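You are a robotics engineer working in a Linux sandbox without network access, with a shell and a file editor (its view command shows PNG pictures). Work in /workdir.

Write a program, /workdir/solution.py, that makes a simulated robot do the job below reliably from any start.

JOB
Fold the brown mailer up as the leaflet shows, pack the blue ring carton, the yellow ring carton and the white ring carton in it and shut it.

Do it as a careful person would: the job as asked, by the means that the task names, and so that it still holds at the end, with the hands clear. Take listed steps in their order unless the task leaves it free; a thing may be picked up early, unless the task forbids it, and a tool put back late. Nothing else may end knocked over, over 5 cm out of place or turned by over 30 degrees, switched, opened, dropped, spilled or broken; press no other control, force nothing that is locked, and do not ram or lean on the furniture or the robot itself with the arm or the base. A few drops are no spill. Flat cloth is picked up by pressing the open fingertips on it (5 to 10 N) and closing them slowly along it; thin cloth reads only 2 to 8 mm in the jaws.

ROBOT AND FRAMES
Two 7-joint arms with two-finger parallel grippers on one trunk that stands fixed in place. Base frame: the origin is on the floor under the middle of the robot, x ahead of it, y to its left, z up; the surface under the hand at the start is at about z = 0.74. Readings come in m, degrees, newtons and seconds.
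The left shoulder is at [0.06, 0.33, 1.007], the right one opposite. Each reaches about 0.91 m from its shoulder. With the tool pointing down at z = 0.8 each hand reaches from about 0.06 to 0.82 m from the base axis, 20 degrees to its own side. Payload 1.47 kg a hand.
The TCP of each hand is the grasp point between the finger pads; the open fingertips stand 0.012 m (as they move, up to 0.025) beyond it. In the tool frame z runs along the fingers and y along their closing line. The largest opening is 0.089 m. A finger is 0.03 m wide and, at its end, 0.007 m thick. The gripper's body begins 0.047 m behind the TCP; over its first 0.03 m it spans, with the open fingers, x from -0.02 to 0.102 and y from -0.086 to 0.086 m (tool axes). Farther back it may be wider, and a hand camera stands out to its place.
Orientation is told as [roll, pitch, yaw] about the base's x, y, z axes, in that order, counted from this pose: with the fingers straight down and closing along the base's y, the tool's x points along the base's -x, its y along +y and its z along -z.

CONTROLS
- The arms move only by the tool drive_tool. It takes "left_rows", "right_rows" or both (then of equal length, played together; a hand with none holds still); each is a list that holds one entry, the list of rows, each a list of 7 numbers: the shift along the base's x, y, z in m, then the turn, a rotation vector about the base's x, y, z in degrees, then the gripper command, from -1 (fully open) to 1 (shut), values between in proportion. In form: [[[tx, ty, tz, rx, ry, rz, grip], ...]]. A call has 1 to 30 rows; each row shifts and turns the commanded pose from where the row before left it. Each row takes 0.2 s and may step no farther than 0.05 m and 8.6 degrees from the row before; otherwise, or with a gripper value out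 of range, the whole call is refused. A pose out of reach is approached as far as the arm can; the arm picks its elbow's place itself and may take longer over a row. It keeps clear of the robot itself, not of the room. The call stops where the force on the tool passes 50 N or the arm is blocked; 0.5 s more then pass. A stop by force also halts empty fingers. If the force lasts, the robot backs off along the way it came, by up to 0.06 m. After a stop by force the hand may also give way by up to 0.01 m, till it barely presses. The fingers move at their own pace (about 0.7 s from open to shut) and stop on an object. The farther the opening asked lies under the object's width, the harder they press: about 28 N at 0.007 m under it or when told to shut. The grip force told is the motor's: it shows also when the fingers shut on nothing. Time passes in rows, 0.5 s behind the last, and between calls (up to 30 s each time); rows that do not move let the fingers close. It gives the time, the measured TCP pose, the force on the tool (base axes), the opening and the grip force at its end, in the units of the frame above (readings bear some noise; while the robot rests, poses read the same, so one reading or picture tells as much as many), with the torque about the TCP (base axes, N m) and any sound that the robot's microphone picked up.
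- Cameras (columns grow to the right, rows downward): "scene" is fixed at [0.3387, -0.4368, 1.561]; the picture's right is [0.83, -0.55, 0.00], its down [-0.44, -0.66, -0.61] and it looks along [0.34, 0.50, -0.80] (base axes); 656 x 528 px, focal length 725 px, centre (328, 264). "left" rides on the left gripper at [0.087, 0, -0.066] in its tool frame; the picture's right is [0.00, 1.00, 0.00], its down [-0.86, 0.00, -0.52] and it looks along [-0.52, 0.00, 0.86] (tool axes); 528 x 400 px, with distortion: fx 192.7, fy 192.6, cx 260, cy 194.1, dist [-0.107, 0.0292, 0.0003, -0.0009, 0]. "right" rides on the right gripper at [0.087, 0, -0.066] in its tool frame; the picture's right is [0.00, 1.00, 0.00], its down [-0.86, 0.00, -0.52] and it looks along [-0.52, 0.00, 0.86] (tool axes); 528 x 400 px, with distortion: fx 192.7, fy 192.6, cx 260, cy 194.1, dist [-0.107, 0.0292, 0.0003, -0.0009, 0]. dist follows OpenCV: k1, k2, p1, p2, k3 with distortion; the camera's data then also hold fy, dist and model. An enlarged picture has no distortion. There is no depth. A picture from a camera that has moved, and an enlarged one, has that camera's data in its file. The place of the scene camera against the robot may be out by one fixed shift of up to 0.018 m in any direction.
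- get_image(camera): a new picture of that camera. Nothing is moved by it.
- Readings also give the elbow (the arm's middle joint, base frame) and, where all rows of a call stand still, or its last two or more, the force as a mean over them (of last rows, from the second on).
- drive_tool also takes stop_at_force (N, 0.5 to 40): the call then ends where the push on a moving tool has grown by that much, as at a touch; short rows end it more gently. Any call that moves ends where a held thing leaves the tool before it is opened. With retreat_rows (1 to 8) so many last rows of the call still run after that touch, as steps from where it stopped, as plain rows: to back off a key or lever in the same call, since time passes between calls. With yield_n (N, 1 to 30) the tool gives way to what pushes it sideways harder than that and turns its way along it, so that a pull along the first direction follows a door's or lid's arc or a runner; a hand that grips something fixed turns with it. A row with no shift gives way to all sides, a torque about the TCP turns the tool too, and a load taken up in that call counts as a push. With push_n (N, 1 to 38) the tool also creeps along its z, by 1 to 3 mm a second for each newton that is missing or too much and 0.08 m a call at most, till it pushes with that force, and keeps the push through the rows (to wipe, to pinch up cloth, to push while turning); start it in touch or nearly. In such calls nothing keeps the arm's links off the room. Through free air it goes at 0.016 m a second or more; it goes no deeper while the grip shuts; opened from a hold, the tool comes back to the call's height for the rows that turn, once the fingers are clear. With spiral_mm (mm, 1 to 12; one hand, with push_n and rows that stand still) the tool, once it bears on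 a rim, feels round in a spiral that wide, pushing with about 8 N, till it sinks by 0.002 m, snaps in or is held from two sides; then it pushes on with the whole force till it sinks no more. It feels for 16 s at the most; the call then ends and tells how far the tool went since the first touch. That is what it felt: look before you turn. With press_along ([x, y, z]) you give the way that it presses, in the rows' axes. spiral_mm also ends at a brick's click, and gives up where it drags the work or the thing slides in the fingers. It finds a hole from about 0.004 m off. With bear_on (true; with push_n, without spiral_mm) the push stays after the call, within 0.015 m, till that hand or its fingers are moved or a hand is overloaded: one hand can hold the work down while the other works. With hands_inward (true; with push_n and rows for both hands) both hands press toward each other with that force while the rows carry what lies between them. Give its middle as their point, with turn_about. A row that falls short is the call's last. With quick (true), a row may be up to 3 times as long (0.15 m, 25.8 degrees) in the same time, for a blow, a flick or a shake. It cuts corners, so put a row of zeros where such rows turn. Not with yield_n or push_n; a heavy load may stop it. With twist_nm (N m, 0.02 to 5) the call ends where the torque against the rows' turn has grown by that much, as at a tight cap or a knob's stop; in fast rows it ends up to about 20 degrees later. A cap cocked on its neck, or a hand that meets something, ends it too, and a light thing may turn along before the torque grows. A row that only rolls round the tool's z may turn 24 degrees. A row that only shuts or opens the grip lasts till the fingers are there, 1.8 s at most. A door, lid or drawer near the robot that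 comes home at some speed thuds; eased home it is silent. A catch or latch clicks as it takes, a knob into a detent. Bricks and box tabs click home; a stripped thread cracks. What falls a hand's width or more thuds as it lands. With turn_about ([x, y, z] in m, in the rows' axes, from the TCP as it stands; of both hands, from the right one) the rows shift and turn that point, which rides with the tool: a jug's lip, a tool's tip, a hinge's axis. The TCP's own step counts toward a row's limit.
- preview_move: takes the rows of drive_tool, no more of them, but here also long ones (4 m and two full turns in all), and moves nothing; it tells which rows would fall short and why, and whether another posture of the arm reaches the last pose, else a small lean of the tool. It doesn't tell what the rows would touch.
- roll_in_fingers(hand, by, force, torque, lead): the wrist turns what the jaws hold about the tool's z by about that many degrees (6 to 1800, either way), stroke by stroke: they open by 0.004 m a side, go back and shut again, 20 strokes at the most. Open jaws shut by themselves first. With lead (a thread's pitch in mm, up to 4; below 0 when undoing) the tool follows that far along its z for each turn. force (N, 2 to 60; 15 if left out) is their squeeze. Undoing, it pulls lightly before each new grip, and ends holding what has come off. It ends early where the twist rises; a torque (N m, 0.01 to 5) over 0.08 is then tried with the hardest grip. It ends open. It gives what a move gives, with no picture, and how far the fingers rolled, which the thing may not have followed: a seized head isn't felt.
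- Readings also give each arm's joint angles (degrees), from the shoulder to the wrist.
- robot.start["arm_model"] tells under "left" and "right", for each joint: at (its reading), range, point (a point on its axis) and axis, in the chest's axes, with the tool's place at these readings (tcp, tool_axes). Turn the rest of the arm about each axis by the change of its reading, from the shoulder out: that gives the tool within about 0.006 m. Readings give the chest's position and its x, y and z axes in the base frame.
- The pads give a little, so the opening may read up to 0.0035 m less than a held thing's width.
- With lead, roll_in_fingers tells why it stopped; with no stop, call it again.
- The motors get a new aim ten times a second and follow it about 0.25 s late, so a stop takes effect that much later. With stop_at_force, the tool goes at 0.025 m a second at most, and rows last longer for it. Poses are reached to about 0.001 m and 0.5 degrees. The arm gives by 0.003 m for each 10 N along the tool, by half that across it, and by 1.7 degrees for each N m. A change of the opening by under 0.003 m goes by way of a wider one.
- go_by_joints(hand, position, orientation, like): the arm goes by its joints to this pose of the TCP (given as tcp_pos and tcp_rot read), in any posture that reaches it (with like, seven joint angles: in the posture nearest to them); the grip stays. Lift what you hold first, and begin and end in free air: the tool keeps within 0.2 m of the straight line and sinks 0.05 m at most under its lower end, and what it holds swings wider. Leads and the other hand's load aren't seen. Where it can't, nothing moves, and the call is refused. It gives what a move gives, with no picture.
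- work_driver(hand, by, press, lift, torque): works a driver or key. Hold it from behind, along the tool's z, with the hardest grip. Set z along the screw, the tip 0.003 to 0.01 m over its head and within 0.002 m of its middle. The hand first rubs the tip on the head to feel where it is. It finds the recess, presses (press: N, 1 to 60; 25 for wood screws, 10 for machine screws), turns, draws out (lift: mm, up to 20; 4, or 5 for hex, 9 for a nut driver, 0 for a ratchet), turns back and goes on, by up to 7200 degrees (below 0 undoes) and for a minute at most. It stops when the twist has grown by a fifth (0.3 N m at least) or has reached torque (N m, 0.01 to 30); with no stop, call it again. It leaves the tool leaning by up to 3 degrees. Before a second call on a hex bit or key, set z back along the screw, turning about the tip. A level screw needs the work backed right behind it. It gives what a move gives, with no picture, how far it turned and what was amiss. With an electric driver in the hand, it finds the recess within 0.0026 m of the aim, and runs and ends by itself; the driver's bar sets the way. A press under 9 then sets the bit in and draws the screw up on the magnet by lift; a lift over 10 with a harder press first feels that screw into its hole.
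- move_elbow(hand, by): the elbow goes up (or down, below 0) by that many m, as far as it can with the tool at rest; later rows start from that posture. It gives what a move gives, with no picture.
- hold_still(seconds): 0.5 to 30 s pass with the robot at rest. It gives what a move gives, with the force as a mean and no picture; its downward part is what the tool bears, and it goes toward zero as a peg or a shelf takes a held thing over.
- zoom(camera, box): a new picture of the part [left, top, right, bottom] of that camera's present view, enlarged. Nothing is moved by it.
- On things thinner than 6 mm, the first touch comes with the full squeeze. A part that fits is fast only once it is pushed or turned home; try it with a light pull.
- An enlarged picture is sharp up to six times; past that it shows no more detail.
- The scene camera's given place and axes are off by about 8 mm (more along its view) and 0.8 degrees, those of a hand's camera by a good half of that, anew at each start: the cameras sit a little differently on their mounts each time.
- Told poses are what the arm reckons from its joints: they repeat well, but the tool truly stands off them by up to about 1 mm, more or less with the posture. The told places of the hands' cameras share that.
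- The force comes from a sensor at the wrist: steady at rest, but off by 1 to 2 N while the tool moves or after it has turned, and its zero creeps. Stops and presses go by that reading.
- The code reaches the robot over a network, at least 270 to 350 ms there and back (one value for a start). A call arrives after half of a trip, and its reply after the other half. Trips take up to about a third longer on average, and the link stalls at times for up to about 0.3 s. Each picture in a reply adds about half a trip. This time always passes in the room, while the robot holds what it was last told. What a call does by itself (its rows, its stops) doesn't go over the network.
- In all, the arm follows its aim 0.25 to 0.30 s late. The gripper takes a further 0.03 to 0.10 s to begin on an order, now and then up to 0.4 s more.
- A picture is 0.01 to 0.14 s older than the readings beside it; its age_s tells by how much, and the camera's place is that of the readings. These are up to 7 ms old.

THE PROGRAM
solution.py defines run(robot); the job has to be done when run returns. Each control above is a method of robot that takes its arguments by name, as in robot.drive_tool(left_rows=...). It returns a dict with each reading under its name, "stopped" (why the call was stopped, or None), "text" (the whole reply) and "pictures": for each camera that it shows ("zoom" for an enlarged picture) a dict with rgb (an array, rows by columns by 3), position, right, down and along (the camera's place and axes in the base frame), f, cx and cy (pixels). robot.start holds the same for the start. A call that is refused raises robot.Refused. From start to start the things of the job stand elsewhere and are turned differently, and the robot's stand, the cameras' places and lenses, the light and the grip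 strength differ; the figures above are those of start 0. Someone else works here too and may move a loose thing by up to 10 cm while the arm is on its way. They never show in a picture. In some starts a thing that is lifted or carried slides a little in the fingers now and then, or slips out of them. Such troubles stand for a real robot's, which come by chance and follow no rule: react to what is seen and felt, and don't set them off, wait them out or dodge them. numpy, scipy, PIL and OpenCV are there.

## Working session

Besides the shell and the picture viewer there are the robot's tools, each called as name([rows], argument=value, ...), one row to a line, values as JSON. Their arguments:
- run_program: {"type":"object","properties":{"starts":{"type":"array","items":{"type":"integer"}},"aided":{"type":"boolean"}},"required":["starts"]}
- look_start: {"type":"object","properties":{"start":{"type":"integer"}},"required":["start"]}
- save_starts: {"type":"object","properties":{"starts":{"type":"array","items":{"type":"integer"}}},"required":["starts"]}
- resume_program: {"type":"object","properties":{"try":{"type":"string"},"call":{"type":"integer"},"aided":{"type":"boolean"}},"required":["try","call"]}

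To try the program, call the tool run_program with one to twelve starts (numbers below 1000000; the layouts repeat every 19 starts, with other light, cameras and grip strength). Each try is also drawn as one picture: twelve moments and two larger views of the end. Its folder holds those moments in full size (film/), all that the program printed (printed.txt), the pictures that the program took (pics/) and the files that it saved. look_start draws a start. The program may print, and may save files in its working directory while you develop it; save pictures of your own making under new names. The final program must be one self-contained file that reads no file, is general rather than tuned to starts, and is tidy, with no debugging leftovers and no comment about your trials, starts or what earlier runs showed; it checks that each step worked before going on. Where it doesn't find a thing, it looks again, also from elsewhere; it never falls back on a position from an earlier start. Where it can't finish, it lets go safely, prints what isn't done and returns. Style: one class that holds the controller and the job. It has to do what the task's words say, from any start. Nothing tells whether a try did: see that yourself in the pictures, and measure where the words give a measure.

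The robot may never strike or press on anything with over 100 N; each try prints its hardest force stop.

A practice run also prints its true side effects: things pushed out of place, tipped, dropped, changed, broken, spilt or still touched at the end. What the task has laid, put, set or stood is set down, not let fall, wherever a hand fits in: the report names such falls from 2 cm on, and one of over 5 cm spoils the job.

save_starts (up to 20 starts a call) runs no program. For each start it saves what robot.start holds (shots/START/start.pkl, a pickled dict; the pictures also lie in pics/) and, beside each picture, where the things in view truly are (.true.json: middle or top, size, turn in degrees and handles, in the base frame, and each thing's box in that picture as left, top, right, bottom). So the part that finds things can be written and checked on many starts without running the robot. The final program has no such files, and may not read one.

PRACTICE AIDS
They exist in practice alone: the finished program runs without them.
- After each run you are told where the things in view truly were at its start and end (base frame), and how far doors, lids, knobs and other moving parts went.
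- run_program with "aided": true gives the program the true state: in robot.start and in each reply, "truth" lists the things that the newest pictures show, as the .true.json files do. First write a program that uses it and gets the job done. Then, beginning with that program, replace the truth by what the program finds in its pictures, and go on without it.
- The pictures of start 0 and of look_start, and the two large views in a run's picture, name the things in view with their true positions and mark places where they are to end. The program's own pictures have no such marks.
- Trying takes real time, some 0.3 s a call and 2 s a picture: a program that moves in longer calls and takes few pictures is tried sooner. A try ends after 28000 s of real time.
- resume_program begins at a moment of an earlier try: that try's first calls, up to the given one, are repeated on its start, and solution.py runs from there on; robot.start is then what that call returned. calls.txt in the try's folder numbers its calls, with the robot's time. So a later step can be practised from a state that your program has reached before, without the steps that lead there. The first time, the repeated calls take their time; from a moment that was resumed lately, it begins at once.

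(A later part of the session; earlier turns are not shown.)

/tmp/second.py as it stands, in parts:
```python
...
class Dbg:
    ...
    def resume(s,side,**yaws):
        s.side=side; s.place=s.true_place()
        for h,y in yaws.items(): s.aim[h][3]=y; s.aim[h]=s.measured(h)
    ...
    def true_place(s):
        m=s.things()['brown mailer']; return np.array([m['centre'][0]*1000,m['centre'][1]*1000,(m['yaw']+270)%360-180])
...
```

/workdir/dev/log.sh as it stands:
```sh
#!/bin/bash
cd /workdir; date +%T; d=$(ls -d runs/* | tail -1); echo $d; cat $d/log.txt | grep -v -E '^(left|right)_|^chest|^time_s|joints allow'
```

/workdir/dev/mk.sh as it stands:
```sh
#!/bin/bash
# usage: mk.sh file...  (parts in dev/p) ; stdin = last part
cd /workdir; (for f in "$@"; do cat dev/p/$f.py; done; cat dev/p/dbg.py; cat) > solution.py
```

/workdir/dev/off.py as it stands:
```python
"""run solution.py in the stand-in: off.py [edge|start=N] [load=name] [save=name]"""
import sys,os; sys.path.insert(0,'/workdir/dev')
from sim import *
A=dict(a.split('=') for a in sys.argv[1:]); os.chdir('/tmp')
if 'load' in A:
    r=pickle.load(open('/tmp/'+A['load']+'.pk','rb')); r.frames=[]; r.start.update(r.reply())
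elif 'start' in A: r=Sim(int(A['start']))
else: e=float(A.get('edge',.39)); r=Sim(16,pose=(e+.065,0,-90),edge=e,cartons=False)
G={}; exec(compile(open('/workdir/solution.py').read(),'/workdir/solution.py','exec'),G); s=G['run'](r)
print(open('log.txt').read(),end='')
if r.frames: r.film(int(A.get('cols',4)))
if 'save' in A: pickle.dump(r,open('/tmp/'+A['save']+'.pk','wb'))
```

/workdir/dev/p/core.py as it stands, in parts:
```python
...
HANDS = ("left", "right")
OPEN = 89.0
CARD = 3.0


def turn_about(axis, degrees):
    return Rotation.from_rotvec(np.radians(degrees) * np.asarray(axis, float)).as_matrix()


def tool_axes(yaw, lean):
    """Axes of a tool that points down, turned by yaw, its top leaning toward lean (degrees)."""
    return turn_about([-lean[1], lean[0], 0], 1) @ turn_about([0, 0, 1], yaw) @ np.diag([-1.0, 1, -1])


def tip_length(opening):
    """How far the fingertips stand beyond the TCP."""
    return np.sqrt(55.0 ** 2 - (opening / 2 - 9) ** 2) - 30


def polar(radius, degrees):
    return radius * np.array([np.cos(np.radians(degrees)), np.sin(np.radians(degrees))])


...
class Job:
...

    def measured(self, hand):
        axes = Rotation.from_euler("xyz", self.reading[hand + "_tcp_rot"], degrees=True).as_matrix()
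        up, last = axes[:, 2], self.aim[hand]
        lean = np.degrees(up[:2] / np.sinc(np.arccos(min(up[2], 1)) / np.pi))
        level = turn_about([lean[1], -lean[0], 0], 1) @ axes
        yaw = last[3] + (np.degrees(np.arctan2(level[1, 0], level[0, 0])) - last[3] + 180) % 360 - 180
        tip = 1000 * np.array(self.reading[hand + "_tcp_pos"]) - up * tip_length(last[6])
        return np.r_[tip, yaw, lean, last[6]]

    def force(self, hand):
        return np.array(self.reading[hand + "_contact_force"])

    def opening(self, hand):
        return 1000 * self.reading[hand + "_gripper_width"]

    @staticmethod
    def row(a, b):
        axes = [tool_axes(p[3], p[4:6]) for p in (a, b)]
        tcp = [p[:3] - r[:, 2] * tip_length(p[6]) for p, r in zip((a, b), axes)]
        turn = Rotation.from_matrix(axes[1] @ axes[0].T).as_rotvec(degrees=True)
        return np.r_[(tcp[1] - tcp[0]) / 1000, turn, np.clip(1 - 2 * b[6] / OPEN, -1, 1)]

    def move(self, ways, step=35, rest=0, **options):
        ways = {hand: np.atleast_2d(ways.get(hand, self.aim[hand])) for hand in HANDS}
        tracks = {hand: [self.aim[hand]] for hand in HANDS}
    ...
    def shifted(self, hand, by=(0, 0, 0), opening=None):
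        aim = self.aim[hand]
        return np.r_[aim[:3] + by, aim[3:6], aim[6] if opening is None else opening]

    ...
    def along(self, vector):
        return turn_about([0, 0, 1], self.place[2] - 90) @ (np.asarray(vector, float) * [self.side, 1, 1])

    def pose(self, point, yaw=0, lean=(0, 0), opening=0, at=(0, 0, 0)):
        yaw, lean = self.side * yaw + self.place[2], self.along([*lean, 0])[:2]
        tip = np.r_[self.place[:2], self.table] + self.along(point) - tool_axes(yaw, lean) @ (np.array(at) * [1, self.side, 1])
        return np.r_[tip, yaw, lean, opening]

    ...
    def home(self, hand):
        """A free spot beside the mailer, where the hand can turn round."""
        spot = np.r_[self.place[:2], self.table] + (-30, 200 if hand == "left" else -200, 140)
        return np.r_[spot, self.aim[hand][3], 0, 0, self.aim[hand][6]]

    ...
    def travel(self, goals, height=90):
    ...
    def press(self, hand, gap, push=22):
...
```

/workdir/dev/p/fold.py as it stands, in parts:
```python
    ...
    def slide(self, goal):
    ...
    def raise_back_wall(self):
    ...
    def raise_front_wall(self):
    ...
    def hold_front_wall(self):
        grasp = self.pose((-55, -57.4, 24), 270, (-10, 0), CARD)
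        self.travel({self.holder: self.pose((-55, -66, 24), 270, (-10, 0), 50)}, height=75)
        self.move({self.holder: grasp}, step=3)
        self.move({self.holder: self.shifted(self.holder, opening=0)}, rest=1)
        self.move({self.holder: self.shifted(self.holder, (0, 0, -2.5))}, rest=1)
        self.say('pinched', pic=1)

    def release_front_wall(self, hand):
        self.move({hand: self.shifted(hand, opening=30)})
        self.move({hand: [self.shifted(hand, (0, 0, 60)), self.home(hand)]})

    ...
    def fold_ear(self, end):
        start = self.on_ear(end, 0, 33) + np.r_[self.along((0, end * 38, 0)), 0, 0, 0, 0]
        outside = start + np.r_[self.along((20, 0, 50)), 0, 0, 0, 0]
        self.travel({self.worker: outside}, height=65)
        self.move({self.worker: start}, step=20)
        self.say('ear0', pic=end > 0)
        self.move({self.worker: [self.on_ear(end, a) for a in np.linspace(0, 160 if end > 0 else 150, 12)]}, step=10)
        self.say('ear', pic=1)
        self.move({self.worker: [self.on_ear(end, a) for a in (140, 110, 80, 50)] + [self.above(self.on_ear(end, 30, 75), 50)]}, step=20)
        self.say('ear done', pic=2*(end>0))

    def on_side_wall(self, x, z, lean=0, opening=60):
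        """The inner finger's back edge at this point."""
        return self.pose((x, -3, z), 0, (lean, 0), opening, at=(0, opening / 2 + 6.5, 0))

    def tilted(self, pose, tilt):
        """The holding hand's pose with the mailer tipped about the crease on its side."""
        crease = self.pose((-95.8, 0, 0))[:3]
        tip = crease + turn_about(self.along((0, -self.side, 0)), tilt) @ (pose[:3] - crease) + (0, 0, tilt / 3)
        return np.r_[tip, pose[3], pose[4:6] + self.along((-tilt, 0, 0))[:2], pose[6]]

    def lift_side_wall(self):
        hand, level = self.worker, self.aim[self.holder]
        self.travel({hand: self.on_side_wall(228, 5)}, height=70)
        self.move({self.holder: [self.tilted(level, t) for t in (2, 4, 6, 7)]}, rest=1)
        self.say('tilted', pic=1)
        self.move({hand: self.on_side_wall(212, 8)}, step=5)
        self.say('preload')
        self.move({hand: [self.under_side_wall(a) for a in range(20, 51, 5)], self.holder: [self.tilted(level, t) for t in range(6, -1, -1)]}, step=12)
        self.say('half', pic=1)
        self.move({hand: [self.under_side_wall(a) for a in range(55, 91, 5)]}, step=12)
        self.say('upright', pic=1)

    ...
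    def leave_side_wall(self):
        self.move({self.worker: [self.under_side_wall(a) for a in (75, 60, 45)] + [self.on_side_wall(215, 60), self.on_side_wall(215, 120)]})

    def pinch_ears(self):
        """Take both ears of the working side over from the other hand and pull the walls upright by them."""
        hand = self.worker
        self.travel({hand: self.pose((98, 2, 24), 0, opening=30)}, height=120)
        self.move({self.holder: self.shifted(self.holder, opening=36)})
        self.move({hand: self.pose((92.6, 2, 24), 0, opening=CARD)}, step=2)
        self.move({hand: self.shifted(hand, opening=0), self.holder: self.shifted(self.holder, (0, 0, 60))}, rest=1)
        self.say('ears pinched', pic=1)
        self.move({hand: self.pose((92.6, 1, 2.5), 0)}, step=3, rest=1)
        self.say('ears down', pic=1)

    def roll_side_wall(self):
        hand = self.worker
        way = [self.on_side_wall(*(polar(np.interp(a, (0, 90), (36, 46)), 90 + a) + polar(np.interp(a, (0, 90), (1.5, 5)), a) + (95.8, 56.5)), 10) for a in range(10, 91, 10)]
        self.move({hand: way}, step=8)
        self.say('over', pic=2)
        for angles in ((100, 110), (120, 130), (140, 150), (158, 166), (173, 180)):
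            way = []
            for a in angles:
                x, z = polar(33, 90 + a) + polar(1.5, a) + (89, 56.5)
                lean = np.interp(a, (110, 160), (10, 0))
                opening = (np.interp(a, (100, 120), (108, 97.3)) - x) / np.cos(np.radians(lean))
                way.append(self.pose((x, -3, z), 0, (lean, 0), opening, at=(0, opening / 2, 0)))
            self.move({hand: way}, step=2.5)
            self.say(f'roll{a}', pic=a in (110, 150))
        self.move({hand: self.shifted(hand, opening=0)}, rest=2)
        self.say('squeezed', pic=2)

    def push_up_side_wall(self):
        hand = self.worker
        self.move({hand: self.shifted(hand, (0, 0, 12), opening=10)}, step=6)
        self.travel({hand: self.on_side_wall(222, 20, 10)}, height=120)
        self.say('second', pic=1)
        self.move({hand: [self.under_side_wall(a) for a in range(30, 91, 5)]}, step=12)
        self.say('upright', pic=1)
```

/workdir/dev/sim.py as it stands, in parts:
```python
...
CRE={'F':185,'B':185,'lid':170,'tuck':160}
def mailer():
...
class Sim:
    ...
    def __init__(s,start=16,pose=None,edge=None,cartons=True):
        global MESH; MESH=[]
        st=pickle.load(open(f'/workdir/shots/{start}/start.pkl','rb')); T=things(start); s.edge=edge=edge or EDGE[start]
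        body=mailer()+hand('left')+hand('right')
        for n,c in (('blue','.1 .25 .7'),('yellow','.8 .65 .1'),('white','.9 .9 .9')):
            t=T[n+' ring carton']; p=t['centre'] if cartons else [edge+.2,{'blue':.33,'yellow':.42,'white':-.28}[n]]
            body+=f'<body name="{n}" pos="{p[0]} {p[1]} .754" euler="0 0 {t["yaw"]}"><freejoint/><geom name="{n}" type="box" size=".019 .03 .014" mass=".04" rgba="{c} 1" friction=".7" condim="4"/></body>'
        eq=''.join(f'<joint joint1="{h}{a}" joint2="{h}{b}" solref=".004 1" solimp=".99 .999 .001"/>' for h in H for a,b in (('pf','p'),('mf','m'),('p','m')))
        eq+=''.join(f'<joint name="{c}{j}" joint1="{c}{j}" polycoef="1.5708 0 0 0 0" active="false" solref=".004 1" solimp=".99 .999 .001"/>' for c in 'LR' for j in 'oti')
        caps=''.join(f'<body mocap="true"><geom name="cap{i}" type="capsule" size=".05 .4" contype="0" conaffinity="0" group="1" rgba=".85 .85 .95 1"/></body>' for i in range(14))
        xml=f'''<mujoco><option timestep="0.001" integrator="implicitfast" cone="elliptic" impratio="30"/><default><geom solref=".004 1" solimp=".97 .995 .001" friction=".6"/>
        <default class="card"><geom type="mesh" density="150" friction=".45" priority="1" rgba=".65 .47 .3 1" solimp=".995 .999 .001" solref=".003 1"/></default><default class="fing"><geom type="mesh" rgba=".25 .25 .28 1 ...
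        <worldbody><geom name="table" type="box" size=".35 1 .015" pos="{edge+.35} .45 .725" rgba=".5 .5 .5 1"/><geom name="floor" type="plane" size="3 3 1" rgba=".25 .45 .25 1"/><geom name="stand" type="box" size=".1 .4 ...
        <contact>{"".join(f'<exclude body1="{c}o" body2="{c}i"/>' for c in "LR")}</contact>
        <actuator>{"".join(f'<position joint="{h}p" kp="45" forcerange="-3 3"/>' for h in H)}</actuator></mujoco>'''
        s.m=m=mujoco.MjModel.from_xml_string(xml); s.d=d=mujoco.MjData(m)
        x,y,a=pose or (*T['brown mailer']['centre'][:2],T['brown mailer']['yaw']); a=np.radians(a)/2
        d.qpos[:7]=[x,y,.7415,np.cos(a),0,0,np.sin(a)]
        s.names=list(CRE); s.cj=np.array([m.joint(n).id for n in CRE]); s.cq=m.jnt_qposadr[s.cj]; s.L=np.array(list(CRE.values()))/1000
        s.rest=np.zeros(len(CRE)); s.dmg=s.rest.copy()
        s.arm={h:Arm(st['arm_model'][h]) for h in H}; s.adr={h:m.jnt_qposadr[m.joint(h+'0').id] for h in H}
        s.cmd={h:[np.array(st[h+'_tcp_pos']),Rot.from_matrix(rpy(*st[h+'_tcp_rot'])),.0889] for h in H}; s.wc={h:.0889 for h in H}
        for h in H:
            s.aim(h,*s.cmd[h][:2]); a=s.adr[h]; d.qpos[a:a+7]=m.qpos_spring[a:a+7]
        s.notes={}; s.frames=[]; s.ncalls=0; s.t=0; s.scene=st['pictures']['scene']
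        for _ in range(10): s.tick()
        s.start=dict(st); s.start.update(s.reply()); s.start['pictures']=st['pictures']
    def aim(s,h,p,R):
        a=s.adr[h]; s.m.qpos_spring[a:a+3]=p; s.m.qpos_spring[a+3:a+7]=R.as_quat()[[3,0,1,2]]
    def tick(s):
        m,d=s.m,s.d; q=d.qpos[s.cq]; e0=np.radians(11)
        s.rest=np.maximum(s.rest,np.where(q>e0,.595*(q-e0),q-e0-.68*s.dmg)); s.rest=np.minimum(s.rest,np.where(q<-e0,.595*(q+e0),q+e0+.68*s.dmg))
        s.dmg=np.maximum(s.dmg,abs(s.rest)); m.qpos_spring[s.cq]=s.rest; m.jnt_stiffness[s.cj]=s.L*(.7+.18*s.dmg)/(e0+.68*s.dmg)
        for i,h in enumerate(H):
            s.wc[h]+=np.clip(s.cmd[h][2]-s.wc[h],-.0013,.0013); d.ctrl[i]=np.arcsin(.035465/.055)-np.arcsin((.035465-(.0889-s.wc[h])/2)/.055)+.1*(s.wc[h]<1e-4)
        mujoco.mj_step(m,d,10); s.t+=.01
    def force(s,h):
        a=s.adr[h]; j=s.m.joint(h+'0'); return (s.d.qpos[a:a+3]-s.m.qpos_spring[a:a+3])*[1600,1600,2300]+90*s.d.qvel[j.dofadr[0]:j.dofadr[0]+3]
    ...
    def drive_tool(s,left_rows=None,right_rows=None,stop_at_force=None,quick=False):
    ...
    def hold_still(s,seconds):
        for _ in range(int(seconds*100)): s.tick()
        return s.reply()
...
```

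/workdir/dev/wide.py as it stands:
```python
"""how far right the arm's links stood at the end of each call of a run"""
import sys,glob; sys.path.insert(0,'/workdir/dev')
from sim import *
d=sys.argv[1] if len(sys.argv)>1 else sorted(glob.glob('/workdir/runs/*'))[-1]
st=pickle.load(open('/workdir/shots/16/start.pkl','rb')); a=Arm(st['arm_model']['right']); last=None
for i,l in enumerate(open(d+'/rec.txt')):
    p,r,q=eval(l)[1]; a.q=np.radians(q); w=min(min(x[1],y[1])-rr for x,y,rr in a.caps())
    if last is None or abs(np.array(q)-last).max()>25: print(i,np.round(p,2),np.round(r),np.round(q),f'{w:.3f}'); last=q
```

resume_program(try="017_start16", call=40, aided=true)

```text
start 16: the program ran to its end; ended at 246 s after 66 calls; force stops 0; side effects: mailer left back ear is still touched; mailer right side is still touched; mailer right inner is still touched; picture: runs/024_start16/film.png
truly, at the start (base frame, m): brown mailer middle [0.498, 0.074, 0.741], turned -91.0 degrees; blue ring carton middle [0.582, 0.338, 0.754], turned 153.0 degrees; brown mailer inside top [0.502, 0.074, 0.743], turned -91.0 degrees; yellow ring carton middle [0.723, 0.434, 0.754], turned 169.0 degrees; white ring carton middle [0.572, -0.263, 0.754], turned 160.0 degrees; brown mailer left inner wall middle [0.5, 0.259, 0.741], turned to 0.0 degrees (shut 90.0, open 0.0); brown mailer right inner wall middle [0.495, -0.111, 0.741], turned to 0.0 degrees (shut 90.0, open 0.0); brown mailer left wall top middle [0.5, 0.228, 0.741], turned to 0.0 degrees (shut 90.0, open 0.0); brown mailer right wall top middle [0.496, -0.08, 0.741], turned to 0.0 degrees (shut 90.0, open 0.0); brown mailer left front ear middle [0.416, 0.193, 0.741], turned to -0.0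 degrees (shut 90.0, open 0.0); brown mailer right front ear middle [0.412, -0.042, 0.741], turned to -0.0 degrees (shut 90.0, open 0.0); brown mailer right outer wall middle [0.496, -0.049, 0.741], turned to -0.0 degrees (shut 90.0, open 0.0); brown mailer left outer wall middle [0.499, 0.198, 0.741], turned to -0.0 degrees (shut 90.0, open 0.0); brown mailer right back ear middle [0.58, -0.045, 0.741], turned to 0.0 degrees (shut 90.0, open 0.0); brown mailer left back ear middle [0.583, 0.191, 0.741], turned to 0.0 degrees (shut 90.0, open 0.0); steel flask middle [0.615, 0.555, 0.807], turned -90.0 degrees
truly, at the end (base frame, m): brown mailer middle [0.455, 0.026, 0.742], turned -86.0 degrees; blue ring carton middle [0.582, 0.338, 0.754], turned 153.0 degrees; brown mailer inside top [0.459, 0.026, 0.743], turned -86.0 degrees; yellow ring carton middle [0.723, 0.434, 0.754], turned 169.0 degrees; white ring carton middle [0.572, -0.263, 0.754], turned 160.0 degrees; brown mailer right wall top middle [0.462, -0.069, 0.8], turned to 25.0 degrees (shut 90.0, open 0.0); brown mailer right inner wall middle [0.461, -0.048, 0.785], turned to 107.9 degrees (shut 90.0, open 0.0); brown mailer left back ear middle [0.48, 0.122, 0.768], turned to 87.8 degrees (shut 90.0, open 0.0); brown mailer right outer wall middle [0.462, -0.07, 0.769], turned to 89.2 degrees (shut 90.0, open 0.0); brown mailer right front ear middle [0.421, -0.07, 0.774], turned to 89.2 degrees (shut 90.0, open 0.0); brown mailer left front ear middle [0.403, 0.126, 0.774], turned to 64.2 degrees (shut 90.0, open 0.0); brown mailer left outer wall middle [0.446, 0.149, 0.742], turned to 0.8 degrees (shut 90.0, open 0.0); brown mailer right back ear middle [0.494, -0.064, 0.767], turned to 89.5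 degrees (shut 90.0, open 0.0); brown mailer left wall top middle [0.443, 0.179, 0.744], turned to 29.3 degrees (shut 90.0, open 0.0); brown mailer left inner wall middle [0.441, 0.206, 0.759], turned to -0.5 degrees (shut 90.0, open 0.0); brown mailer left lid wing middle [0.509, 0.133, 0.854], turned to 22.9 degrees (shut 90.0, open 0.0)
truly, parts that move: brown mailer left inner wall turns from 90 (shut) to 0 (open) degrees: 0 at the start, -0.5 to 14 on the way, -0.5 at the end; brown mailer right inner wall turns from 90 (shut) to 0 (open) degrees: 0 at the start, 0 to 107.9 on the way, 107.9 at the end; brown mailer left wall top turns from 90 (shut) to 0 (open) degrees: 0 at the start, 0 to 29.4 on the way, 29.3 at the end; brown mailer right wall top turns from 90 (shut) to 0 (open) degrees: 0 at the start, 0 to 55.6 on the way, 25 at the end; brown mailer left front ear turns from 90 (shut) to 0 (open) degrees: -0 at the start, -3.1 to 129.9 on the way, 64.2 at the end; brown mailer right front ear turns from 90 (shut) to 0 (open) degrees: -0 at the start, -3 to 159.7 on the way, 89.2 at the end; brown mailer right outer wall turns from 90 (shut) to 0 (open) degrees: -0 at the start, -0 to 90.5 on the way, 89.2 at the end; brown mailer left outer wall turns from 90 (shut) to 0 (open) degrees: -0 at the start, -0.6 to 12.5 on the way, 0.8 at the end
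```

```bash
cd /workdir/dev; ./log.sh; python3 wide.py
```

```text
05:30:06
runs/024_start16
pinched t109 L(-56 -57 24)f(-4 1 5)w2.9 R(226 -74 111)f(1 -2 1) M(0.0 1.0 2.0)0.0/0 F=90 B=76 Lfe=-1 Lbe=-8 Rfe=-1 
ear t117 L(-55 -57 24)f(-3 2 5)w3.3 R(73 40 23)f(2 -2 -0) M(0.0 2.0 1.0)0.0/0 B=73 lid=-13 Rbe=150 Rw=9 
ear t127 L(-56 -57 24)f(-3 1 5)w2.9 R(76 -33 24)f(1 -1 -0) M(0.0 1.0 1.0)0.0/0 Rfe=160 Rbe=77 
half t146 L(-56 -57 24)f(-6 1 5)w2.9 R(211 -4 55)f(2 0 1)w60.1 M(-1.0 1.0 1.0)0.0/0 Lt=1 Rfe=85 Ro=36 Rt=12 Ri=11 
upright t148 L(-55 -57 24)f(-5 1 4)w2.9 R(140 -4 84)f(1 0 -0)w60.1 M(-1.0 1.0 1.0)0.0/0 Rfe=89 Rbe=87 Ro=84 Rt=7 Ri=6 
ears pinched t158 L(-56 -58 82)f(-2 2 0)w36.1 R(92 2 25)f(-0 -0 3)w3.3 M(-1.0 2.0 1.0)1.0/0 F=72 B=72 Rbe=89 Ro=38 Rt=1 Ri=1 
ears down t160 L(-56 -58 82)f(-3 2 -0)w36.1 R(92 2 5)f(0 -0 6)w3.3 M(0.1 4.0 1.0)0.0/0 F=87 B=92 Rfe=90 Rbe=90 Ro=30 
ear t168 L(-74 40 24)f(-3 1 0) R(94 2 4)f(2 1 4)w6.4 M(19.1 7.7 1.0)-4.0/0 Lbe=118 Lw=28 Rfe=108 Rbe=111 Ro=29 
ear t178 L(-78 -35 24)f(-4 3 0) R(93 1 4)f(1 -1 4)w4.8 M(12.1 2.8 1.0)1.0/0 F=72 Lfe=130 Lbe=60 Rfe=104 Rbe=104 
eased t182 L(-173 -29 74)f(-2 2 0) R(93 1 8)f(0 0 0)w3.3 M(1.1 3.0 2.0)1.0/0 F=67 B=88 Lfe=66 Rfe=90 Rbe=90 
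half t198 L(-211 -3 54)f(-1 0 -1)w60.1 R(92 2 10)f(1 1 2)w6.4 M(10.1 3.8 11.0)0.0/5 B=86 Lo=12 Lt=25 Li=14 Rfe=103 Rbe=104 
upright t200 L(-140 -2 84)f(0 0 -0)w60.5 R(92 1 9)f(0 -1 2)w4.0 M(9.0 -1.2 2.0)3.0/0 B=85 Lt=29 Li=-0 Rfe=102 Rbe=100 
over t204 L(-86 -2 56)f(-0 -0 1)w60.5 R(91 2 5)f(-1 -0 4)w4.4 M(9.0 -1.2 2.0)3.0/0 B=89 Lo=-0 Rfe=104 Rbe=102 
roll110 t208 L(-80 -3 44)f(-1 -1 5)w46.0 R(92 1 4)f(-1 1 2)w4.4 M(10.0 -0.2 1.0)2.0/0 Lbe=68 Lw=26 
roll130 t210 L(-80 -3 35)f(-0 0 0)w34.3 R(92 1 4)f(0 0 3)w4.4 M(11.0 -0.2 2.0)2.0/0 Lbe=75 Lw=25 
roll150 t211 L(-84 -2 29)f(-1 -0 0)w26.4 R(92 1 4)f(-0 1 3)w4.4 M(11.0 -0.2 2.0)2.0/0 
roll166 t213 L(-88 -3 25)f(-0 0 0)w17.6 R(92 1 4)f(0 0 3)w4.4 M(11.0 -0.2 1.0)2.0/0 
roll180 t214 L(-92 -2 23)f(-0 0 0)w9.9 R(92 1 4)f(1 0 3)w4.4 M(11.0 -0.2 1.0)2.0/0 Lfe=64 Lw=23 
squeezed t216 L(-92 -3 24)f(1 -1 0)w3.3 R(92 1 4)f(-1 1 3)w3.3 M(2.0 -0.0 1.0)2.0/0 Lbe=88 Rfe=94 Rbe=93 
second t222 L(-93 -3 24)f(-1 -2 4)w2.9 R(257 -3 14)f(0 -0 0)w60.1 M(3.0 1.9 1.0)3.0/0 F=69 B=90 Lbe=87 
upright t226 L(-93 -3 24)f(-1 0 1)w2.9 R(140 -2 84)f(1 -0 -0)w60.1 M(4.1 4.9 2.0)4.0/1 Lbe=86 Lo=1 Rfe=89 Ro=88 Rt=4 Ri=3 
over t229 L(-93 -3 24)f(-2 0 0)w3.3 R(84 -2 57)f(0 -1 4)w61.6 M(2.1 3.0 1.0)4.0/0 Lbe=87 Rfe=100 Rbe=90 Ro=90 Rt=56 Ri=24 
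roll110 t237 L(-93 -3 24)f(-1 0 0)w2.9 R(79 -2 45)f(3 -1 7)w48.4 M(3.1 2.9 1.0)4.0/0 Lbe=86 Rfe=96 Rt=42 Ri=67 
roll130 t239 L(-95 -2 24)f(-3 2 0)w3.3 R(80 -1 43)f(7 -5 19)w40.0 M(0.1 4.0 1.0)3.0/0 Lbe=88 Rfe=93 Rbe=92 Rt=30 Ri=94 
roll150 t241 L(-95 -2 24)f(-3 3 0)w3.3 R(80 -1 41)f(5 -8 29)w38.1 M(0.1 4.0 1.0)3.0/0 Rfe=92 Rbe=90 Rt=24 Ri=104 
roll166 t242 L(-95 -1 24)f(-3 3 -0)w3.3 R(82 -1 40)f(2 -8 34)w38.5 M(0.1 4.0 1.0)3.0/0 Rfe=90 Ro=89 Ri=107 
roll180 t244 L(-95 -2 24)f(-3 3 0)w3.3 R(82 -1 41)f(-2 -7 34)w37.6 M(0.1 4.0 1.0)3.0/0 
squeezed t245 L(-95 -2 24)f(-3 3 0)w3.3 R(82 -1 41)f(-2 -8 36)w36.7 M(0.1 4.0 2.0)3.0/0 Rt=25 
0 [ 0.38 -0.2   0.88] [ 0.  0. 90.] [-117.   21.  139.  149.  -18.   49.  126.] -0.483
6 [ 0.56 -0.14  0.83] [  0. -28.  91.] [-126.  -29.  133.  115.   62.   58.   60.] -0.390
8 [ 0.48 -0.05  0.78] [-27.  -5.  92.] [-89. -31. 135. 135.  62.   3.  82.] -0.390
9 [ 0.48 -0.15  0.83] [  0. -28.  91.] [-119.  -14.  131.  133.   56.   47.   60.] -0.390
10 [ 0.35 -0.14  0.84] [-0. -5. 91.] [-114.   15.  144.  155.   -8.   35.  126.] -0.459
12 [ 0.42 -0.05  0.79] [-0. -5. 91.] [-108.  -16.  145.  134.   26.   32.  106.] -0.390
14 [ 0.42 -0.17  0.9 ] [ 0. -0. 91.] [-115.   13.  139.  138.  -11.   52.  121.] -0.450
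15 [ 0.42 -0.17  0.9 ] [0. 0. 1.] [  19.  -10.    4.  138.    1.   51. -158.] -0.407
16 [ 0.45 -0.24  0.77] [0. 0. 1.] [  19.   11.   -6.  143.    3.   26. -170.] -0.390
19 [ 0.45 -0.19  0.82] [10.  0.  1.] [ -24.    5.   40.  142.   12.   33. -175.] -0.400
22 [ 0.45 -0.07  0.79] [-0.  0.  1.] [  -6.   22.   40.  127.  -23.   38. -131.] -0.402
52 [ 0.45 -0.23  0.77] [10.  0.  1.] [ 125.  -20. -118.  144.  -18.   27. -160.] -0.474
54 [ 0.45 -0.06  0.82] [10. -0.  1.] [ 151.  -23. -120.  132.  -21.   33. -136.] -0.446
```

```bash
cd /workdir; cat > solution.py <<'E'
import time
def run(robot):
    t=time.time(); print('begin',round(t%10000,1))
    robot.hold_still(seconds=10); print('hold10',round(time.time()-t,1)); t=time.time()
    robot.drive_tool(left_rows=[[[0,0,0.001,0,0,0,1]]*25],right_rows=[[[0,0,0.001,0,0,0,1]]*25]); print('rows25',round(time.time()-t,1)); t=time.time()
    robot.get_image(camera='left'); print('pic',round(time.time()-t,1)); t=time.time()
    robot.zoom(camera='left',box=[100,50,400,300]); print('zoom',round(time.time()-t,1),'end',round(time.time()%10000,1))
E
```

```text
(no output)
```

run_program(starts=[16,1], aided=true)

```text
start 16: the program ran to its end; ended at 18 s after 4 calls; force stops 0; side effects: none; picture: runs/025_start16/film.png
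truly, at the start (base frame, m): brown mailer middle [0.498, 0.074, 0.741], turned -91.0 degrees; blue ring carton middle [0.582, 0.338, 0.754], turned 153.0 degrees; brown mailer inside top [0.502, 0.074, 0.743], turned -91.0 degrees; yellow ring carton middle [0.723, 0.434, 0.754], turned 169.0 degrees; white ring carton middle [0.572, -0.263, 0.754], turned 160.0 degrees; brown mailer left inner wall middle [0.5, 0.259, 0.741], turned to 0.0 degrees (shut 90.0, open 0.0); brown mailer right inner wall middle [0.495, -0.111, 0.741], turned to 0.0 degrees (shut 90.0, open 0.0); brown mailer left wall top middle [0.5, 0.228, 0.741], turned to 0.0 degrees (shut 90.0, open 0.0); brown mailer right wall top middle [0.496, -0.08, 0.741], turned to 0.0 degrees (shut 90.0, open 0.0); brown mailer left front ear middle [0.416, 0.193, 0.741], turned to -0.0 degrees (shut 90.0, open 0.0); brown mailer right front ear middle [0.412, -0.042, 0.741], turned to -0.0 degrees (shut 90.0, open 0.0); brown mailer right outer wall middle [0.496, -0.049, 0.741], turned to -0.0 degrees (shut 90.0, open 0.0); brown mailer left outer wall middle [0.499, 0.198, 0.741], turned to -0.0 degrees (shut 90.0, open 0.0); brown mailer right back ear middle [0.58, -0.045, 0.741], turned to 0.0 degrees (shut 90.0, open 0.0); brown mailer left back ear middle [0.583, 0.191, 0.741], turned to 0.0 degrees (shut 90.0, open 0.0); steel flask middle [0.615, 0.555, 0.807], turned -90.0 degrees
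truly, at the end (base frame, m): brown mailer middle [0.498, 0.074, 0.741], turned -91.0 degrees; blue ring carton middle [0.582, 0.338, 0.754], turned 153.0 degrees; brown mailer inside top [0.502, 0.074, 0.743], turned -91.0 degrees; yellow ring carton middle [0.723, 0.434, 0.754], turned 169.0 degrees; white ring carton middle [0.572, -0.263, 0.754], turned 160.0 degrees; brown mailer left inner wall middle [0.5, 0.259, 0.741], turned to 0.0 degrees (shut 90.0, open 0.0); brown mailer left wall top middle [0.5, 0.228, 0.741], turned to 0.0 degrees (shut 90.0, open 0.0); brown mailer right inner wall middle [0.495, -0.111, 0.741], turned to 0.0 degrees (shut 90.0, open 0.0); brown mailer left front ear middle [0.416, 0.193, 0.741], turned to -0.0 degrees (shut 90.0, open 0.0); brown mailer right wall top middle [0.496, -0.08, 0.741], turned to 0.0 degrees (shut 90.0, open 0.0); brown mailer right front ear middle [0.412, -0.042, 0.741], turned to -0.0 degrees (shut 90.0, open 0.0); brown mailer right outer wall middle [0.496, -0.049, 0.741], turned to -0.0 degrees (shut 90.0, open 0.0); brown mailer left outer wall middle [0.499, 0.198, 0.741], turned to -0.0 degrees (shut 90.0, open 0.0); brown mailer right back ear middle [0.58, -0.045, 0.741], turned to 0.0 degrees (shut 90.0, open 0.0); brown mailer left back ear middle [0.583, 0.191, 0.741], turned to 0.0 degrees (shut 90.0, open 0.0); steel flask middle [0.615, 0.555, 0.807], turned -90.0 degrees
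truly, parts that move: brown mailer left inner wall turns from 90 (shut) to 0 (open) degrees: 0 at the start, 0 to 0 on the way, 0 at the end; brown mailer right inner wall turns from 90 (shut) to 0 (open) degrees: 0 at the start, 0 to 0 on the way, 0 at the end; brown mailer left wall top turns from 90 (shut) to 0 (open) degrees: 0 at the start, 0 to 0 on the way, 0 at the end; brown mailer right wall top turns from 90 (shut) to 0 (open) degrees: 0 at the start, 0 to 0 on the way, 0 at the end; brown mailer left front ear turns from 90 (shut) to 0 (open) degrees: -0 at the start, -0 to -0 on the way, -0 at the end; brown mailer right front ear turns from 90 (shut) to 0 (open) degrees: -0 at the start, -0 to -0 on the way, -0 at the end; brown mailer right outer wall turns from 90 (shut) to 0 (open) degrees: -0 at the start, -0 to -0 on the way, -0 at the end; brown mailer left outer wall turns from 90 (shut) to 0 (open) degrees: -0 at the start, -0 to -0 on the way, -0 at the end
begin 3879.9
hold10 13.9
rows25 11.3
pic 2.0
zoom 1.6 end 3908.8

start 1: the program ran to its end; ended at 19 s after 4 calls; force stops 0; side effects: none; picture: runs/025_start1/film.png
truly, at the start (base frame, m): brown mailer middle [0.365, 0.043, 0.741], turned -102.0 degrees; blue ring carton middle [0.539, 0.316, 0.754], turned 100.0 degrees; brown mailer inside top [0.369, 0.042, 0.743], turned -102.0 degrees; yellow ring carton middle [0.363, 0.286, 0.754], turned -63.0 degrees; white ring carton middle [0.405, -0.338, 0.754], turned -94.0 degrees; brown mailer right back ear middle [0.424, -0.089, 0.741], turned to 0.0 degrees (shut 90.0, open 0.0); brown mailer right lid wing middle [0.51, -0.094, 0.741], turned to 0.0 degrees (shut 90.0, open 0.0); brown mailer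 back wall middle [0.449, 0.026, 0.741], turned to -0.0 degrees (shut 90.0, open 0.0); brown mailer right outer wall middle [0.34, -0.078, 0.741], turned to -0.0 degrees (shut 90.0, open 0.0); brown mailer lid middle [0.53, 0.009, 0.741], turned to -0.0 degrees (shut 90.0, open 0.0); brown mailer right wall top middle [0.334, -0.109, 0.741], turned to 0.0 degrees (shut 90.0, open 0.0); brown mailer right inner wall middle [0.328, -0.138, 0.741], turned to 0.0 degrees (shut 90.0, open 0.0); brown mailer left inner wall middle [0.402, 0.224, 0.741], turned to 0.0 degrees (shut 90.0, open 0.0); brown mailer left wall top middle [0.396, 0.194, 0.741], turned to 0.0 degrees (shut 90.0, open 0.0); brown mailer tuck flap middle [0.608, -0.007, 0.741], turned to -0.0 degrees (shut 90.0, open 0.0); brown mailer left outer wall middle [0.39, 0.164, 0.741], turned to -0.0 degrees (shut 90.0, open 0.0)
truly, at the end (base frame, m): brown mailer middle [0.365, 0.043, 0.741], turned -102.0 degrees; blue ring carton middle [0.539, 0.316, 0.754], turned 100.0 degrees; brown mailer inside top [0.369, 0.042, 0.743], turned -102.0 degrees; yellow ring carton middle [0.363, 0.286, 0.754], turned -63.0 degrees; white ring carton middle [0.405, -0.338, 0.754], turned -94.0 degrees; brown mailer right back ear middle [0.424, -0.089, 0.741], turned to 0.0 degrees (shut 90.0, open 0.0); brown mailer right lid wing middle [0.51, -0.094, 0.741], turned to 0.0 degrees (shut 90.0, open 0.0); brown mailer back wall middle [0.449, 0.026, 0.741], turned to -0.0 degrees (shut 90.0, open 0.0); brown mailer right outer wall middle [0.34, -0.078, 0.741], turned to -0.0 degrees (shut 90.0, open 0.0); brown mailer lid middle [0.53, 0.009, 0.741], turned to -0.0 degrees (shut 90.0, open 0.0); brown mailer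 right wall top middle [0.334, -0.109, 0.741], turned to 0.0 degrees (shut 90.0, open 0.0); brown mailer right inner wall middle [0.328, -0.138, 0.741], turned to 0.0 degrees (shut 90.0, open 0.0); brown mailer left inner wall middle [0.402, 0.224, 0.741], turned to 0.0 degrees (shut 90.0, open 0.0); brown mailer left wall top middle [0.396, 0.194, 0.741], turned to 0.0 degrees (shut 90.0, open 0.0); brown mailer tuck flap middle [0.608, -0.007, 0.741], turned to -0.0 degrees (shut 90.0, open 0.0); brown mailer left outer wall middle [0.39, 0.164, 0.741], turned to -0.0 degrees (shut 90.0, open 0.0)
truly, parts that move: brown mailer right back ear turns from 90 (shut) to 0 (open) degrees: 0 at the start, 0 to 0 on the way, 0 at the end; brown mailer right lid wing turns from 90 (shut) to 0 (open) degrees: 0 at the start, 0 to 0 on the way, 0 at the end; brown mailer back wall turns from 90 (shut) to 0 (open) degrees: -0 at the start, -0 to -0 on the way, -0 at the end; brown mailer right outer wall turns from 90 (shut) to 0 (open) degrees: -0 at the start, -0 to -0 on the way, -0 at the end; brown mailer lid turns from 90 (shut) to 0 (open) degrees: -0 at the start, -0 to -0 on the way, -0 at the end; brown mailer right wall top turns from 90 (shut) to 0 (open) degrees: 0 at the start, 0 to 0 on the way, 0 at the end; brown mailer right inner wall turns from 90 (shut) to 0 (open) degrees: 0 at the start, 0 to 0 on the way, 0 at the end; brown mailer left inner wall turns from 90 (shut) to 0 (open) degrees: 0 at the start, 0 to 0 on the way, 0 at the end
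begin 3880.1
hold10 13.6
rows25 12.1
pic 1.9
zoom 1.5 end 3909.3
```

```bash
cd /workdir/dev; python3 - <<'E'
s=open('sim.py').read()
s=s.replace("+.1*(s.wc[h]<1e-4)","+.04*(s.wc[h]<1e-4)").replace('.595*','.56*')
s=s.replace("        s.rest=np.zeros(len(CRE));","        dof=m.jnt_dofadr[s.cj]; m.dof_frictionloss[dof]=s.L*.06; m.dof_solimp[dof,:2]=.999,.9999; m.dof_solref[dof,0]=.004\n        s.rest=np.zeros(len(CRE));")
open('sim.py','w').write(s)

s=open('p/core.py').read()
s=s.replace('''def tip_length(''','''def pose_from(tip, axes, like):
    """The pose with these tool axes; its yaw is counted on from that of like, whose opening it keeps."""
    up = -axes[:, 2]
    lean = np.degrees(up[:2] / np.sinc(np.arccos(min(up[2], 1)) / np.pi))
    level = turn_about([lean[1], -lean[0], 0], 1) @ axes
    return np.r_[tip, like[3] + wrap(np.degrees(np.arctan2(-level[1, 0], -level[0, 0])) - like[3]), lean, like[6]]


def wrap(degrees, period=360):
    return (degrees + period / 2) % period - period / 2


def tip_length(''')
a=s.index('    def measured('); b=s.index('    def force(')
s=s[:a]+'''    def measured(self, hand):
        axes = Rotation.from_euler("xyz", self.reading[hand + "_tcp_rot"], degrees=True).as_matrix() @ DOWN
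        tip = 1000 * np.array(self.reading[hand + "_tcp_pos"]) + axes[:, 2] * tip_length(self.aim[hand][6])
        return pose_from(tip, axes, self.aim[hand])

'''+s[b:]
s=s.replace("np.diag([-1.0, 1, -1])","DOWN").replace("CARD = 3.0\n","CARD = 3.0\nDOWN = np.diag([-1.0, 1, -1])\n")
s=s.replace('''    @staticmethod
    def above(''','''    def turned(self, pose, pivot, axis, degrees):
        """A pose swung about a line of the mailer."""
        turn, pivot = turn_about(self.along(axis), self.side * degrees), self.pose(pivot)[:3]
        return pose_from(pivot + turn @ (pose[:3] - pivot), turn @ tool_axes(pose[3], pose[4:6]), pose)

    @staticmethod
    def above(''')
open('p/core.py','w').write(s)

s=open('p/fold.py').read()
a=s.index('        crease = self.pose((-95.8'); b=s.index('    def lift_side_wall(')
s=s[:a]+'''        return self.above(self.turned(pose, (-95.8, 0, 0), (0, -1, 0), tilt), tilt / 3)

'''+s[b:]
s=s.replace("np.linspace(0, 160 if end > 0 else 150, 12)","np.linspace(0, 174 if end > 0 else 153, 12)")
s=s.replace("self.pose((98, 2, 24), 0, opening=30)","self.pose((98, 1, 26), 0, opening=30)").replace("self.pose((92.6, 2, 24), 0, opening=CARD)","self.pose((92.6, 1, 26), 0, opening=CARD)").replace("self.pose((92.6, 1, 2.5), 0)","self.pose((92.6, 0, 5), 0)")
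s=s.replace('''    def roll_side_wall(''','''    def clamp_ears(self):
        """Pinch both ears of the holding side and slide down them till the fingertips press on the card."""
        hand = self.holder
        self.travel({hand: self.pose((-97, 0, 18), 0, opening=30)}, height=80)
        self.move({hand: self.pose((-92.6, 0, 18), 0, opening=CARD)}, step=2)
        self.move({hand: self.shifted(hand, opening=0)}, rest=1)
        self.press(hand, 15)
        self.say('clamped', pic=1)

    def roll_side_wall(''')
s=s.replace('''        self.move({hand: self.shifted(hand, (0, 0, 12), opening=10)}, step=6)
        self.travel({hand: self.on_side_wall(222, 20, 10)}, height=120)''','''        self.move({hand: self.shifted(hand, opening=10)})
        self.travel({hand: self.on_side_wall(222, 20, 10)}, height=110)''')
open('p/fold.py','w').write(s)
E
cat > p/lid.py <<'E'

    def pack(self, hand, carton, spot):
        x, y, turn = carton
        yaw = wrap(turn - (60 if hand == "left" else -60), 180) + (60 if hand == "left" else -60)
        grasp = np.r_[np.array([x, y]) - polar(12, yaw), self.table + 11, yaw, 0, 0, 70]
        self.travel({hand: grasp}, height=80)
        self.move({hand: self.shifted(hand, opening=30)}, rest=2)
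        self.say('grasped')
        self.move({hand: self.shifted(hand, (0, 0, 68))})
        self.say('lifted')
        over = self.pose((spot[0], spot[1] - 12, 79), opening=30)
        self.move({hand: [over, self.above(over, -55)]}, step=25)
        self.move({hand: self.above(over, -68)}, step=3, stop_at_force=3)
        self.say('set', pic=1)
        self.move({hand: self.shifted(hand, opening=44)}, rest=1)
        self.move({hand: self.shifted(hand, (0, 0, 70))})

    def steady_box(self):
        """Press on the top of the side wall, leaning out of the lid's way."""
        hand = self.holder
        self.travel({hand: self.pose((-92.6, -8, 66), 90, (-52, 0), 70, at=(-14, 0, 0))}, height=100)
        self.press(hand, 8, push=18)
        self.say('steady', pic=1)

    def on_lid(self, pose):
        """A pose made for an upright lid, leaned back with the open lid."""
        return self.turned(pose, (0, 60, 56.8), (-1, 0, 0), 17)

    def crease_flap(self):
        hand = self.worker
        at = lambda bend, x, opening: self.on_lid(self.turned(self.pose((x, 60, 196), -90, (58, 0), opening), (0, 60, 168.3), (1, 0, 0), bend))
        self.travel({hand: self.above(at(0, 115, 60), 25)}, height=120)
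        self.move({hand: at(0, 55, 60)}, step=20)
        self.move({hand: at(0, 55, 0)}, rest=1)
        self.say('flap', pic=1)
        self.move({hand: [at(bend, 55, 0) for bend in np.linspace(7, 98, 14)]}, step=10)
        self.say('bent', pic=2)
        self.move({hand: [at(bend, 55, 0) for bend in np.linspace(91, 49, 7)]}, step=10)
        self.move({hand: [at(49, 55, 40), at(49, 56, 40), at(49, 135, 40)]})
        self.say('flap done', pic=1)

    def on_wing(self, x, forward, opening=0):
        """The inner corner of the front finger's pad at this offset from the wing's crease."""
        return self.on_lid(self.pose((84.4 + x, 60 - forward, 108), -90, (50, 0), opening, at=(15, -opening / 2, 0)))

    def fold_wing(self):
        hand = self.worker
        self.travel({hand: self.on_wing(70, 20)}, height=110)
        self.move({hand: [self.on_wing(70, -30), self.on_wing(38, -30)]}, step=20)
        self.say('behind', pic=1)
        for p in ((38, 5), (32, 22), (22, 29), (12, 30)):
            self.move({hand: self.on_wing(*p)}, step=8)
            self.say('wing')
        self.move({hand: self.on_wing(10, 29, 44)}, rest=1)
        self.say('opened', pic=1)
        self.move({hand: [self.on_wing(0, 28, 44), self.on_wing(-14, 24, 34), self.on_wing(-26, 16, 20)]}, step=6)
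        self.say('in', pic=1)
        self.move({hand: self.on_wing(-28, 6, 7)}, step=4, rest=1)
        self.say('flat', pic=2)
        self.move({hand: [self.on_wing(-26, 20, 34), self.on_wing(0, 30, 44), self.on_wing(45, 30, 44)]}, step=15)
        self.say('wing done', pic=1)

    def over_lid(self, angle, radius, opening=OPEN, lean=0):
        """The rear fingertip on the back of the lid, which stands open by this angle."""
        y, z = polar(radius, angle) + polar(1.5, angle + 90)
        return self.pose((10, 60 - y, 56.8 + z), -90, (0, -lean), opening, at=(0, opening / 2, 0))

    def astride_flap(self, y, z, angle, lean):
        """The front fingertip at (y, z) and the rear one on the lid, which stands open by this angle."""
        normal = polar(1, 90 - angle)
        opening = (normal @ (60 - y, 56.8 - z) + 1.5) / (normal @ polar(1, lean))
        return self.pose((10, y, z), -90, (0, -lean), opening, at=(0, -opening / 2, 0))

    def shut_lid(self):
        hand = self.worker
        self.travel({hand: self.over_lid(120, 112)}, height=225)
        self.say('over', pic=1)
        for angles in ((110, 100, 90, 80, 70), (60, 50, 40), (30, 23)):
            self.move({hand: [self.over_lid(a, np.interp(a, (23, 70, 110), (72, 90, 100)), lean=np.interp(a, (23, 70), (16, 0))) for a in angles]}, step=12)
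            self.say(f'lid{angles[-1]}', pic=1)
        for p in ((-85, 63, 26, 18), (-70, 63, 31, 22), (-52, 63, 34, 24), (-52, 62, 26, 18), (-52, 62, 14, 9)):
            self.move({hand: self.astride_flap(*p)}, step=4)
            self.say('tuck', pic=1 + (p[2] == 34))
        self.move({hand: self.astride_flap(-62, 62, 10, 6)}, step=4)
        self.move({hand: [self.shifted(hand, (0, 0, 45)), self.pose((0, -42, 105), -90)]})
        self.say('tucked', pic=1)
        self.move({hand: self.pose((0, -42, 55), -90)}, step=8, rest=1)
        self.say('pressed')
        self.move({hand: self.pose((0, -42, 105), -90)})
        self.say('shut', pic=2)
E
./mk.sh core fold <<'E'
class Dev(Job,Dbg):
    def main(s):
        s.say=lambda *a,**k:None
        s.place=s.true_place(); s.slide([455,70,0]); s.place=s.true_place(); s.raise_back_wall(); s.place=s.true_place(); s.raise_front_wall()
E
python3 off.py save=walls
cat > main3.py <<'E'
class Dev(Job,Dbg):
    def main(s):
        say=s.say; s.say=lambda t,**k:None if t.startswith(('ear0','ear done','tilted','preload','roll1')) else say(t,**k)
        s.resume(1,right=-270); s.hold_front_wall(); s.fold_ear(1); s.fold_ear(-1)
        s.side=-1; s.hold_front_wall(); s.release_front_wall('left'); s.fold_ear(1); s.fold_ear(-1); s.lift_side_wall(); s.leave_side_wall(); s.pinch_ears()
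        s.clamp_ears(); s.push_up_side_wall(); s.roll_side_wall()
        s.side=1; s.move({'right':s.pose((92.6,0,5),0,opening=10)},step=4); s.lift_side_wall(); s.roll_side_wall()
        s.move({h:s.shifted(h,opening=30) for h in HANDS}); s.move({h:[s.shifted(h,(0,0,60)),s.home(h)] for h in HANDS}); s.say('sides',pic=2)
E
./mk.sh core fold < main3.py; time python3 off.py load=walls save=sides cols=6
```

```text
pinched t110 L(-55 -57 24)f(-0 -0 6)w2.9 R(199 -36 140)f(-0 -0 0) M(-0.5 0.1 1.6)0.0/0 F=90 B=74 lid=-16  !leftbox/tuck=1 leftbox/lid=2 Rbe/rightpouter=0 Rw/rightbody=1
ear t118 L(-55 -57 23)f(-0 1 4)w2.9 R(72 48 24)f(0 -1 1) M(-1.3 0.8 1.6)0.3/0 B=62 Rbe=154 
ear t128 L(-56 -58 22)f(-2 -2 1)w2.9 R(77 -34 24)f(2 2 -0) M(-2.3 -1.4 1.6)-0.4/0 B=74 Rfe=155 Rbe=84 
pinched t138 L(-55 -57 21)f(-0 -0 -1)w2.9 R(55 -57 24)f(-0 -0 5)w2.8 M(-1.8 -0.0 1.6)0.0/0 B=75 Rfe=84 
ear t149 L(-72 48 24)f(-1 -1 1) R(56 -57 22)f(1 1 1)w2.9 M(-1.4 1.0 1.8)-0.3/0 B=62 Lbe=155 
ear t160 L(-77 -34 24)f(-1 2 0) R(56 -58 22)f(1 -2 0)w2.9 M(-2.5 -1.5 2.2)0.4/1 B=74 Lfe=159 Lbe=84 
half t177 L(-212 -3 55)f(-1 -0 0)w59.8 R(56 -57 22)f(2 0 1)w2.9 M(-1.6 0.3 3.0)-0.1/1 Lfe=87 Lo=41 Lt=10 Li=7 
upright t179 L(-141 -3 84)f(-1 -0 1)w59.8 R(56 -57 22)f(1 0 0)w2.9 M(-2.0 0.3 2.8)-0.1/1 Lfe=89 Lbe=88 Lo=84 Lt=9 Li=6 
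ears pinched t188 L(-93 1 26)f(-0 -0 1)w2.8 R(55 -57 81)f(-0 -0 -0)w36.0 M(-0.1 3.2 1.6)0.0/0 F=75 Lfe=90 Lbe=90 Lo=41 Lt=2 Li=1 
ears down t191 L(-93 1 12)f(-0 2 15)w2.9 R(55 -57 81)f(-0 -0 0)w36.0 M(-0.0 2.4 1.6)0.1/0 F=83 B=81 
clamped t207 L(-92 1 6)f(0 1 1)w2.9 R(93 0 4)f(-1 1 22)w2.9 M(0.1 2.1 1.6)0.2/0 F=90 B=87 Lo=22 Rfe=90 Rbe=90 
second t211 L(-258 -3 14)f(-0 -0 -0)w59.9 R(93 -0 3)f(-1 1 21)w2.9 M(0.1 2.1 1.6)0.1/0 Lfe=87 Lbe=85 Lo=39 
upright t215 L(-141 -3 84)f(-1 0 0)w59.8 R(93 -0 3)f(-1 1 21)w2.9 M(0.0 2.1 1.6)0.1/0 Lfe=89 Lbe=89 Lo=83 Lt=8 Li=5 
over t218 L(-86 -3 56)f(-1 0 3)w60.0 R(93 -0 3)f(-1 1 21)w2.9 M(0.1 2.1 1.6)0.1/0 Lfe=90 Lbe=90 Lo=90 Lt=70 Li=17 
squeezed t228 L(-92 -3 24)f(-0 0 1)w9.6 R(93 -0 3)f(-1 1 21)w2.9 M(0.1 2.1 1.6)0.1/0 Lt=90 Li=90  !clickL=1
half t238 L(-93 -3 24)f(-1 -0 0)w9.7 R(212 -3 55)f(1 0 0)w59.8 M(-0.9 2.1 1.5)0.0/0 F=85 B=85 Rfe=84 Rbe=84 Ro=40 Rt=8 Ri=7 
upright t240 L(-93 -3 24)f(-1 -0 -0)w9.6 R(141 -3 84)f(1 0 0)w59.8 M(-0.7 2.1 1.5)0.0/0 Rfe=88 Rbe=88 Ro=83 Rt=7 Ri=6 
over t243 L(-93 -3 24)f(-1 -0 0)w9.6 R(86 -3 56)f(0 0 3)w60.1 M(-0.8 2.2 1.6)0.0/0 Rfe=90 Rbe=90 Ro=90 Rt=70 Ri=18 
squeezed t254 L(-92 -3 23)f(-0 -0 -1)w9.6 R(92 -3 24)f(0 0 1)w9.6 M(-0.0 2.5 1.6)0.1/0 Rt=90 Ri=90  !clickR=1
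sides t257 L(-200 -27 140)f(-0 -0 0)w30.0 R(199 -33 140)f(0 -0 0)w30.0 M(-0.0 2.5 1.6)0.1/0 
real	0m29.059s
user	0m29.056s
sys	0m0.168s
```

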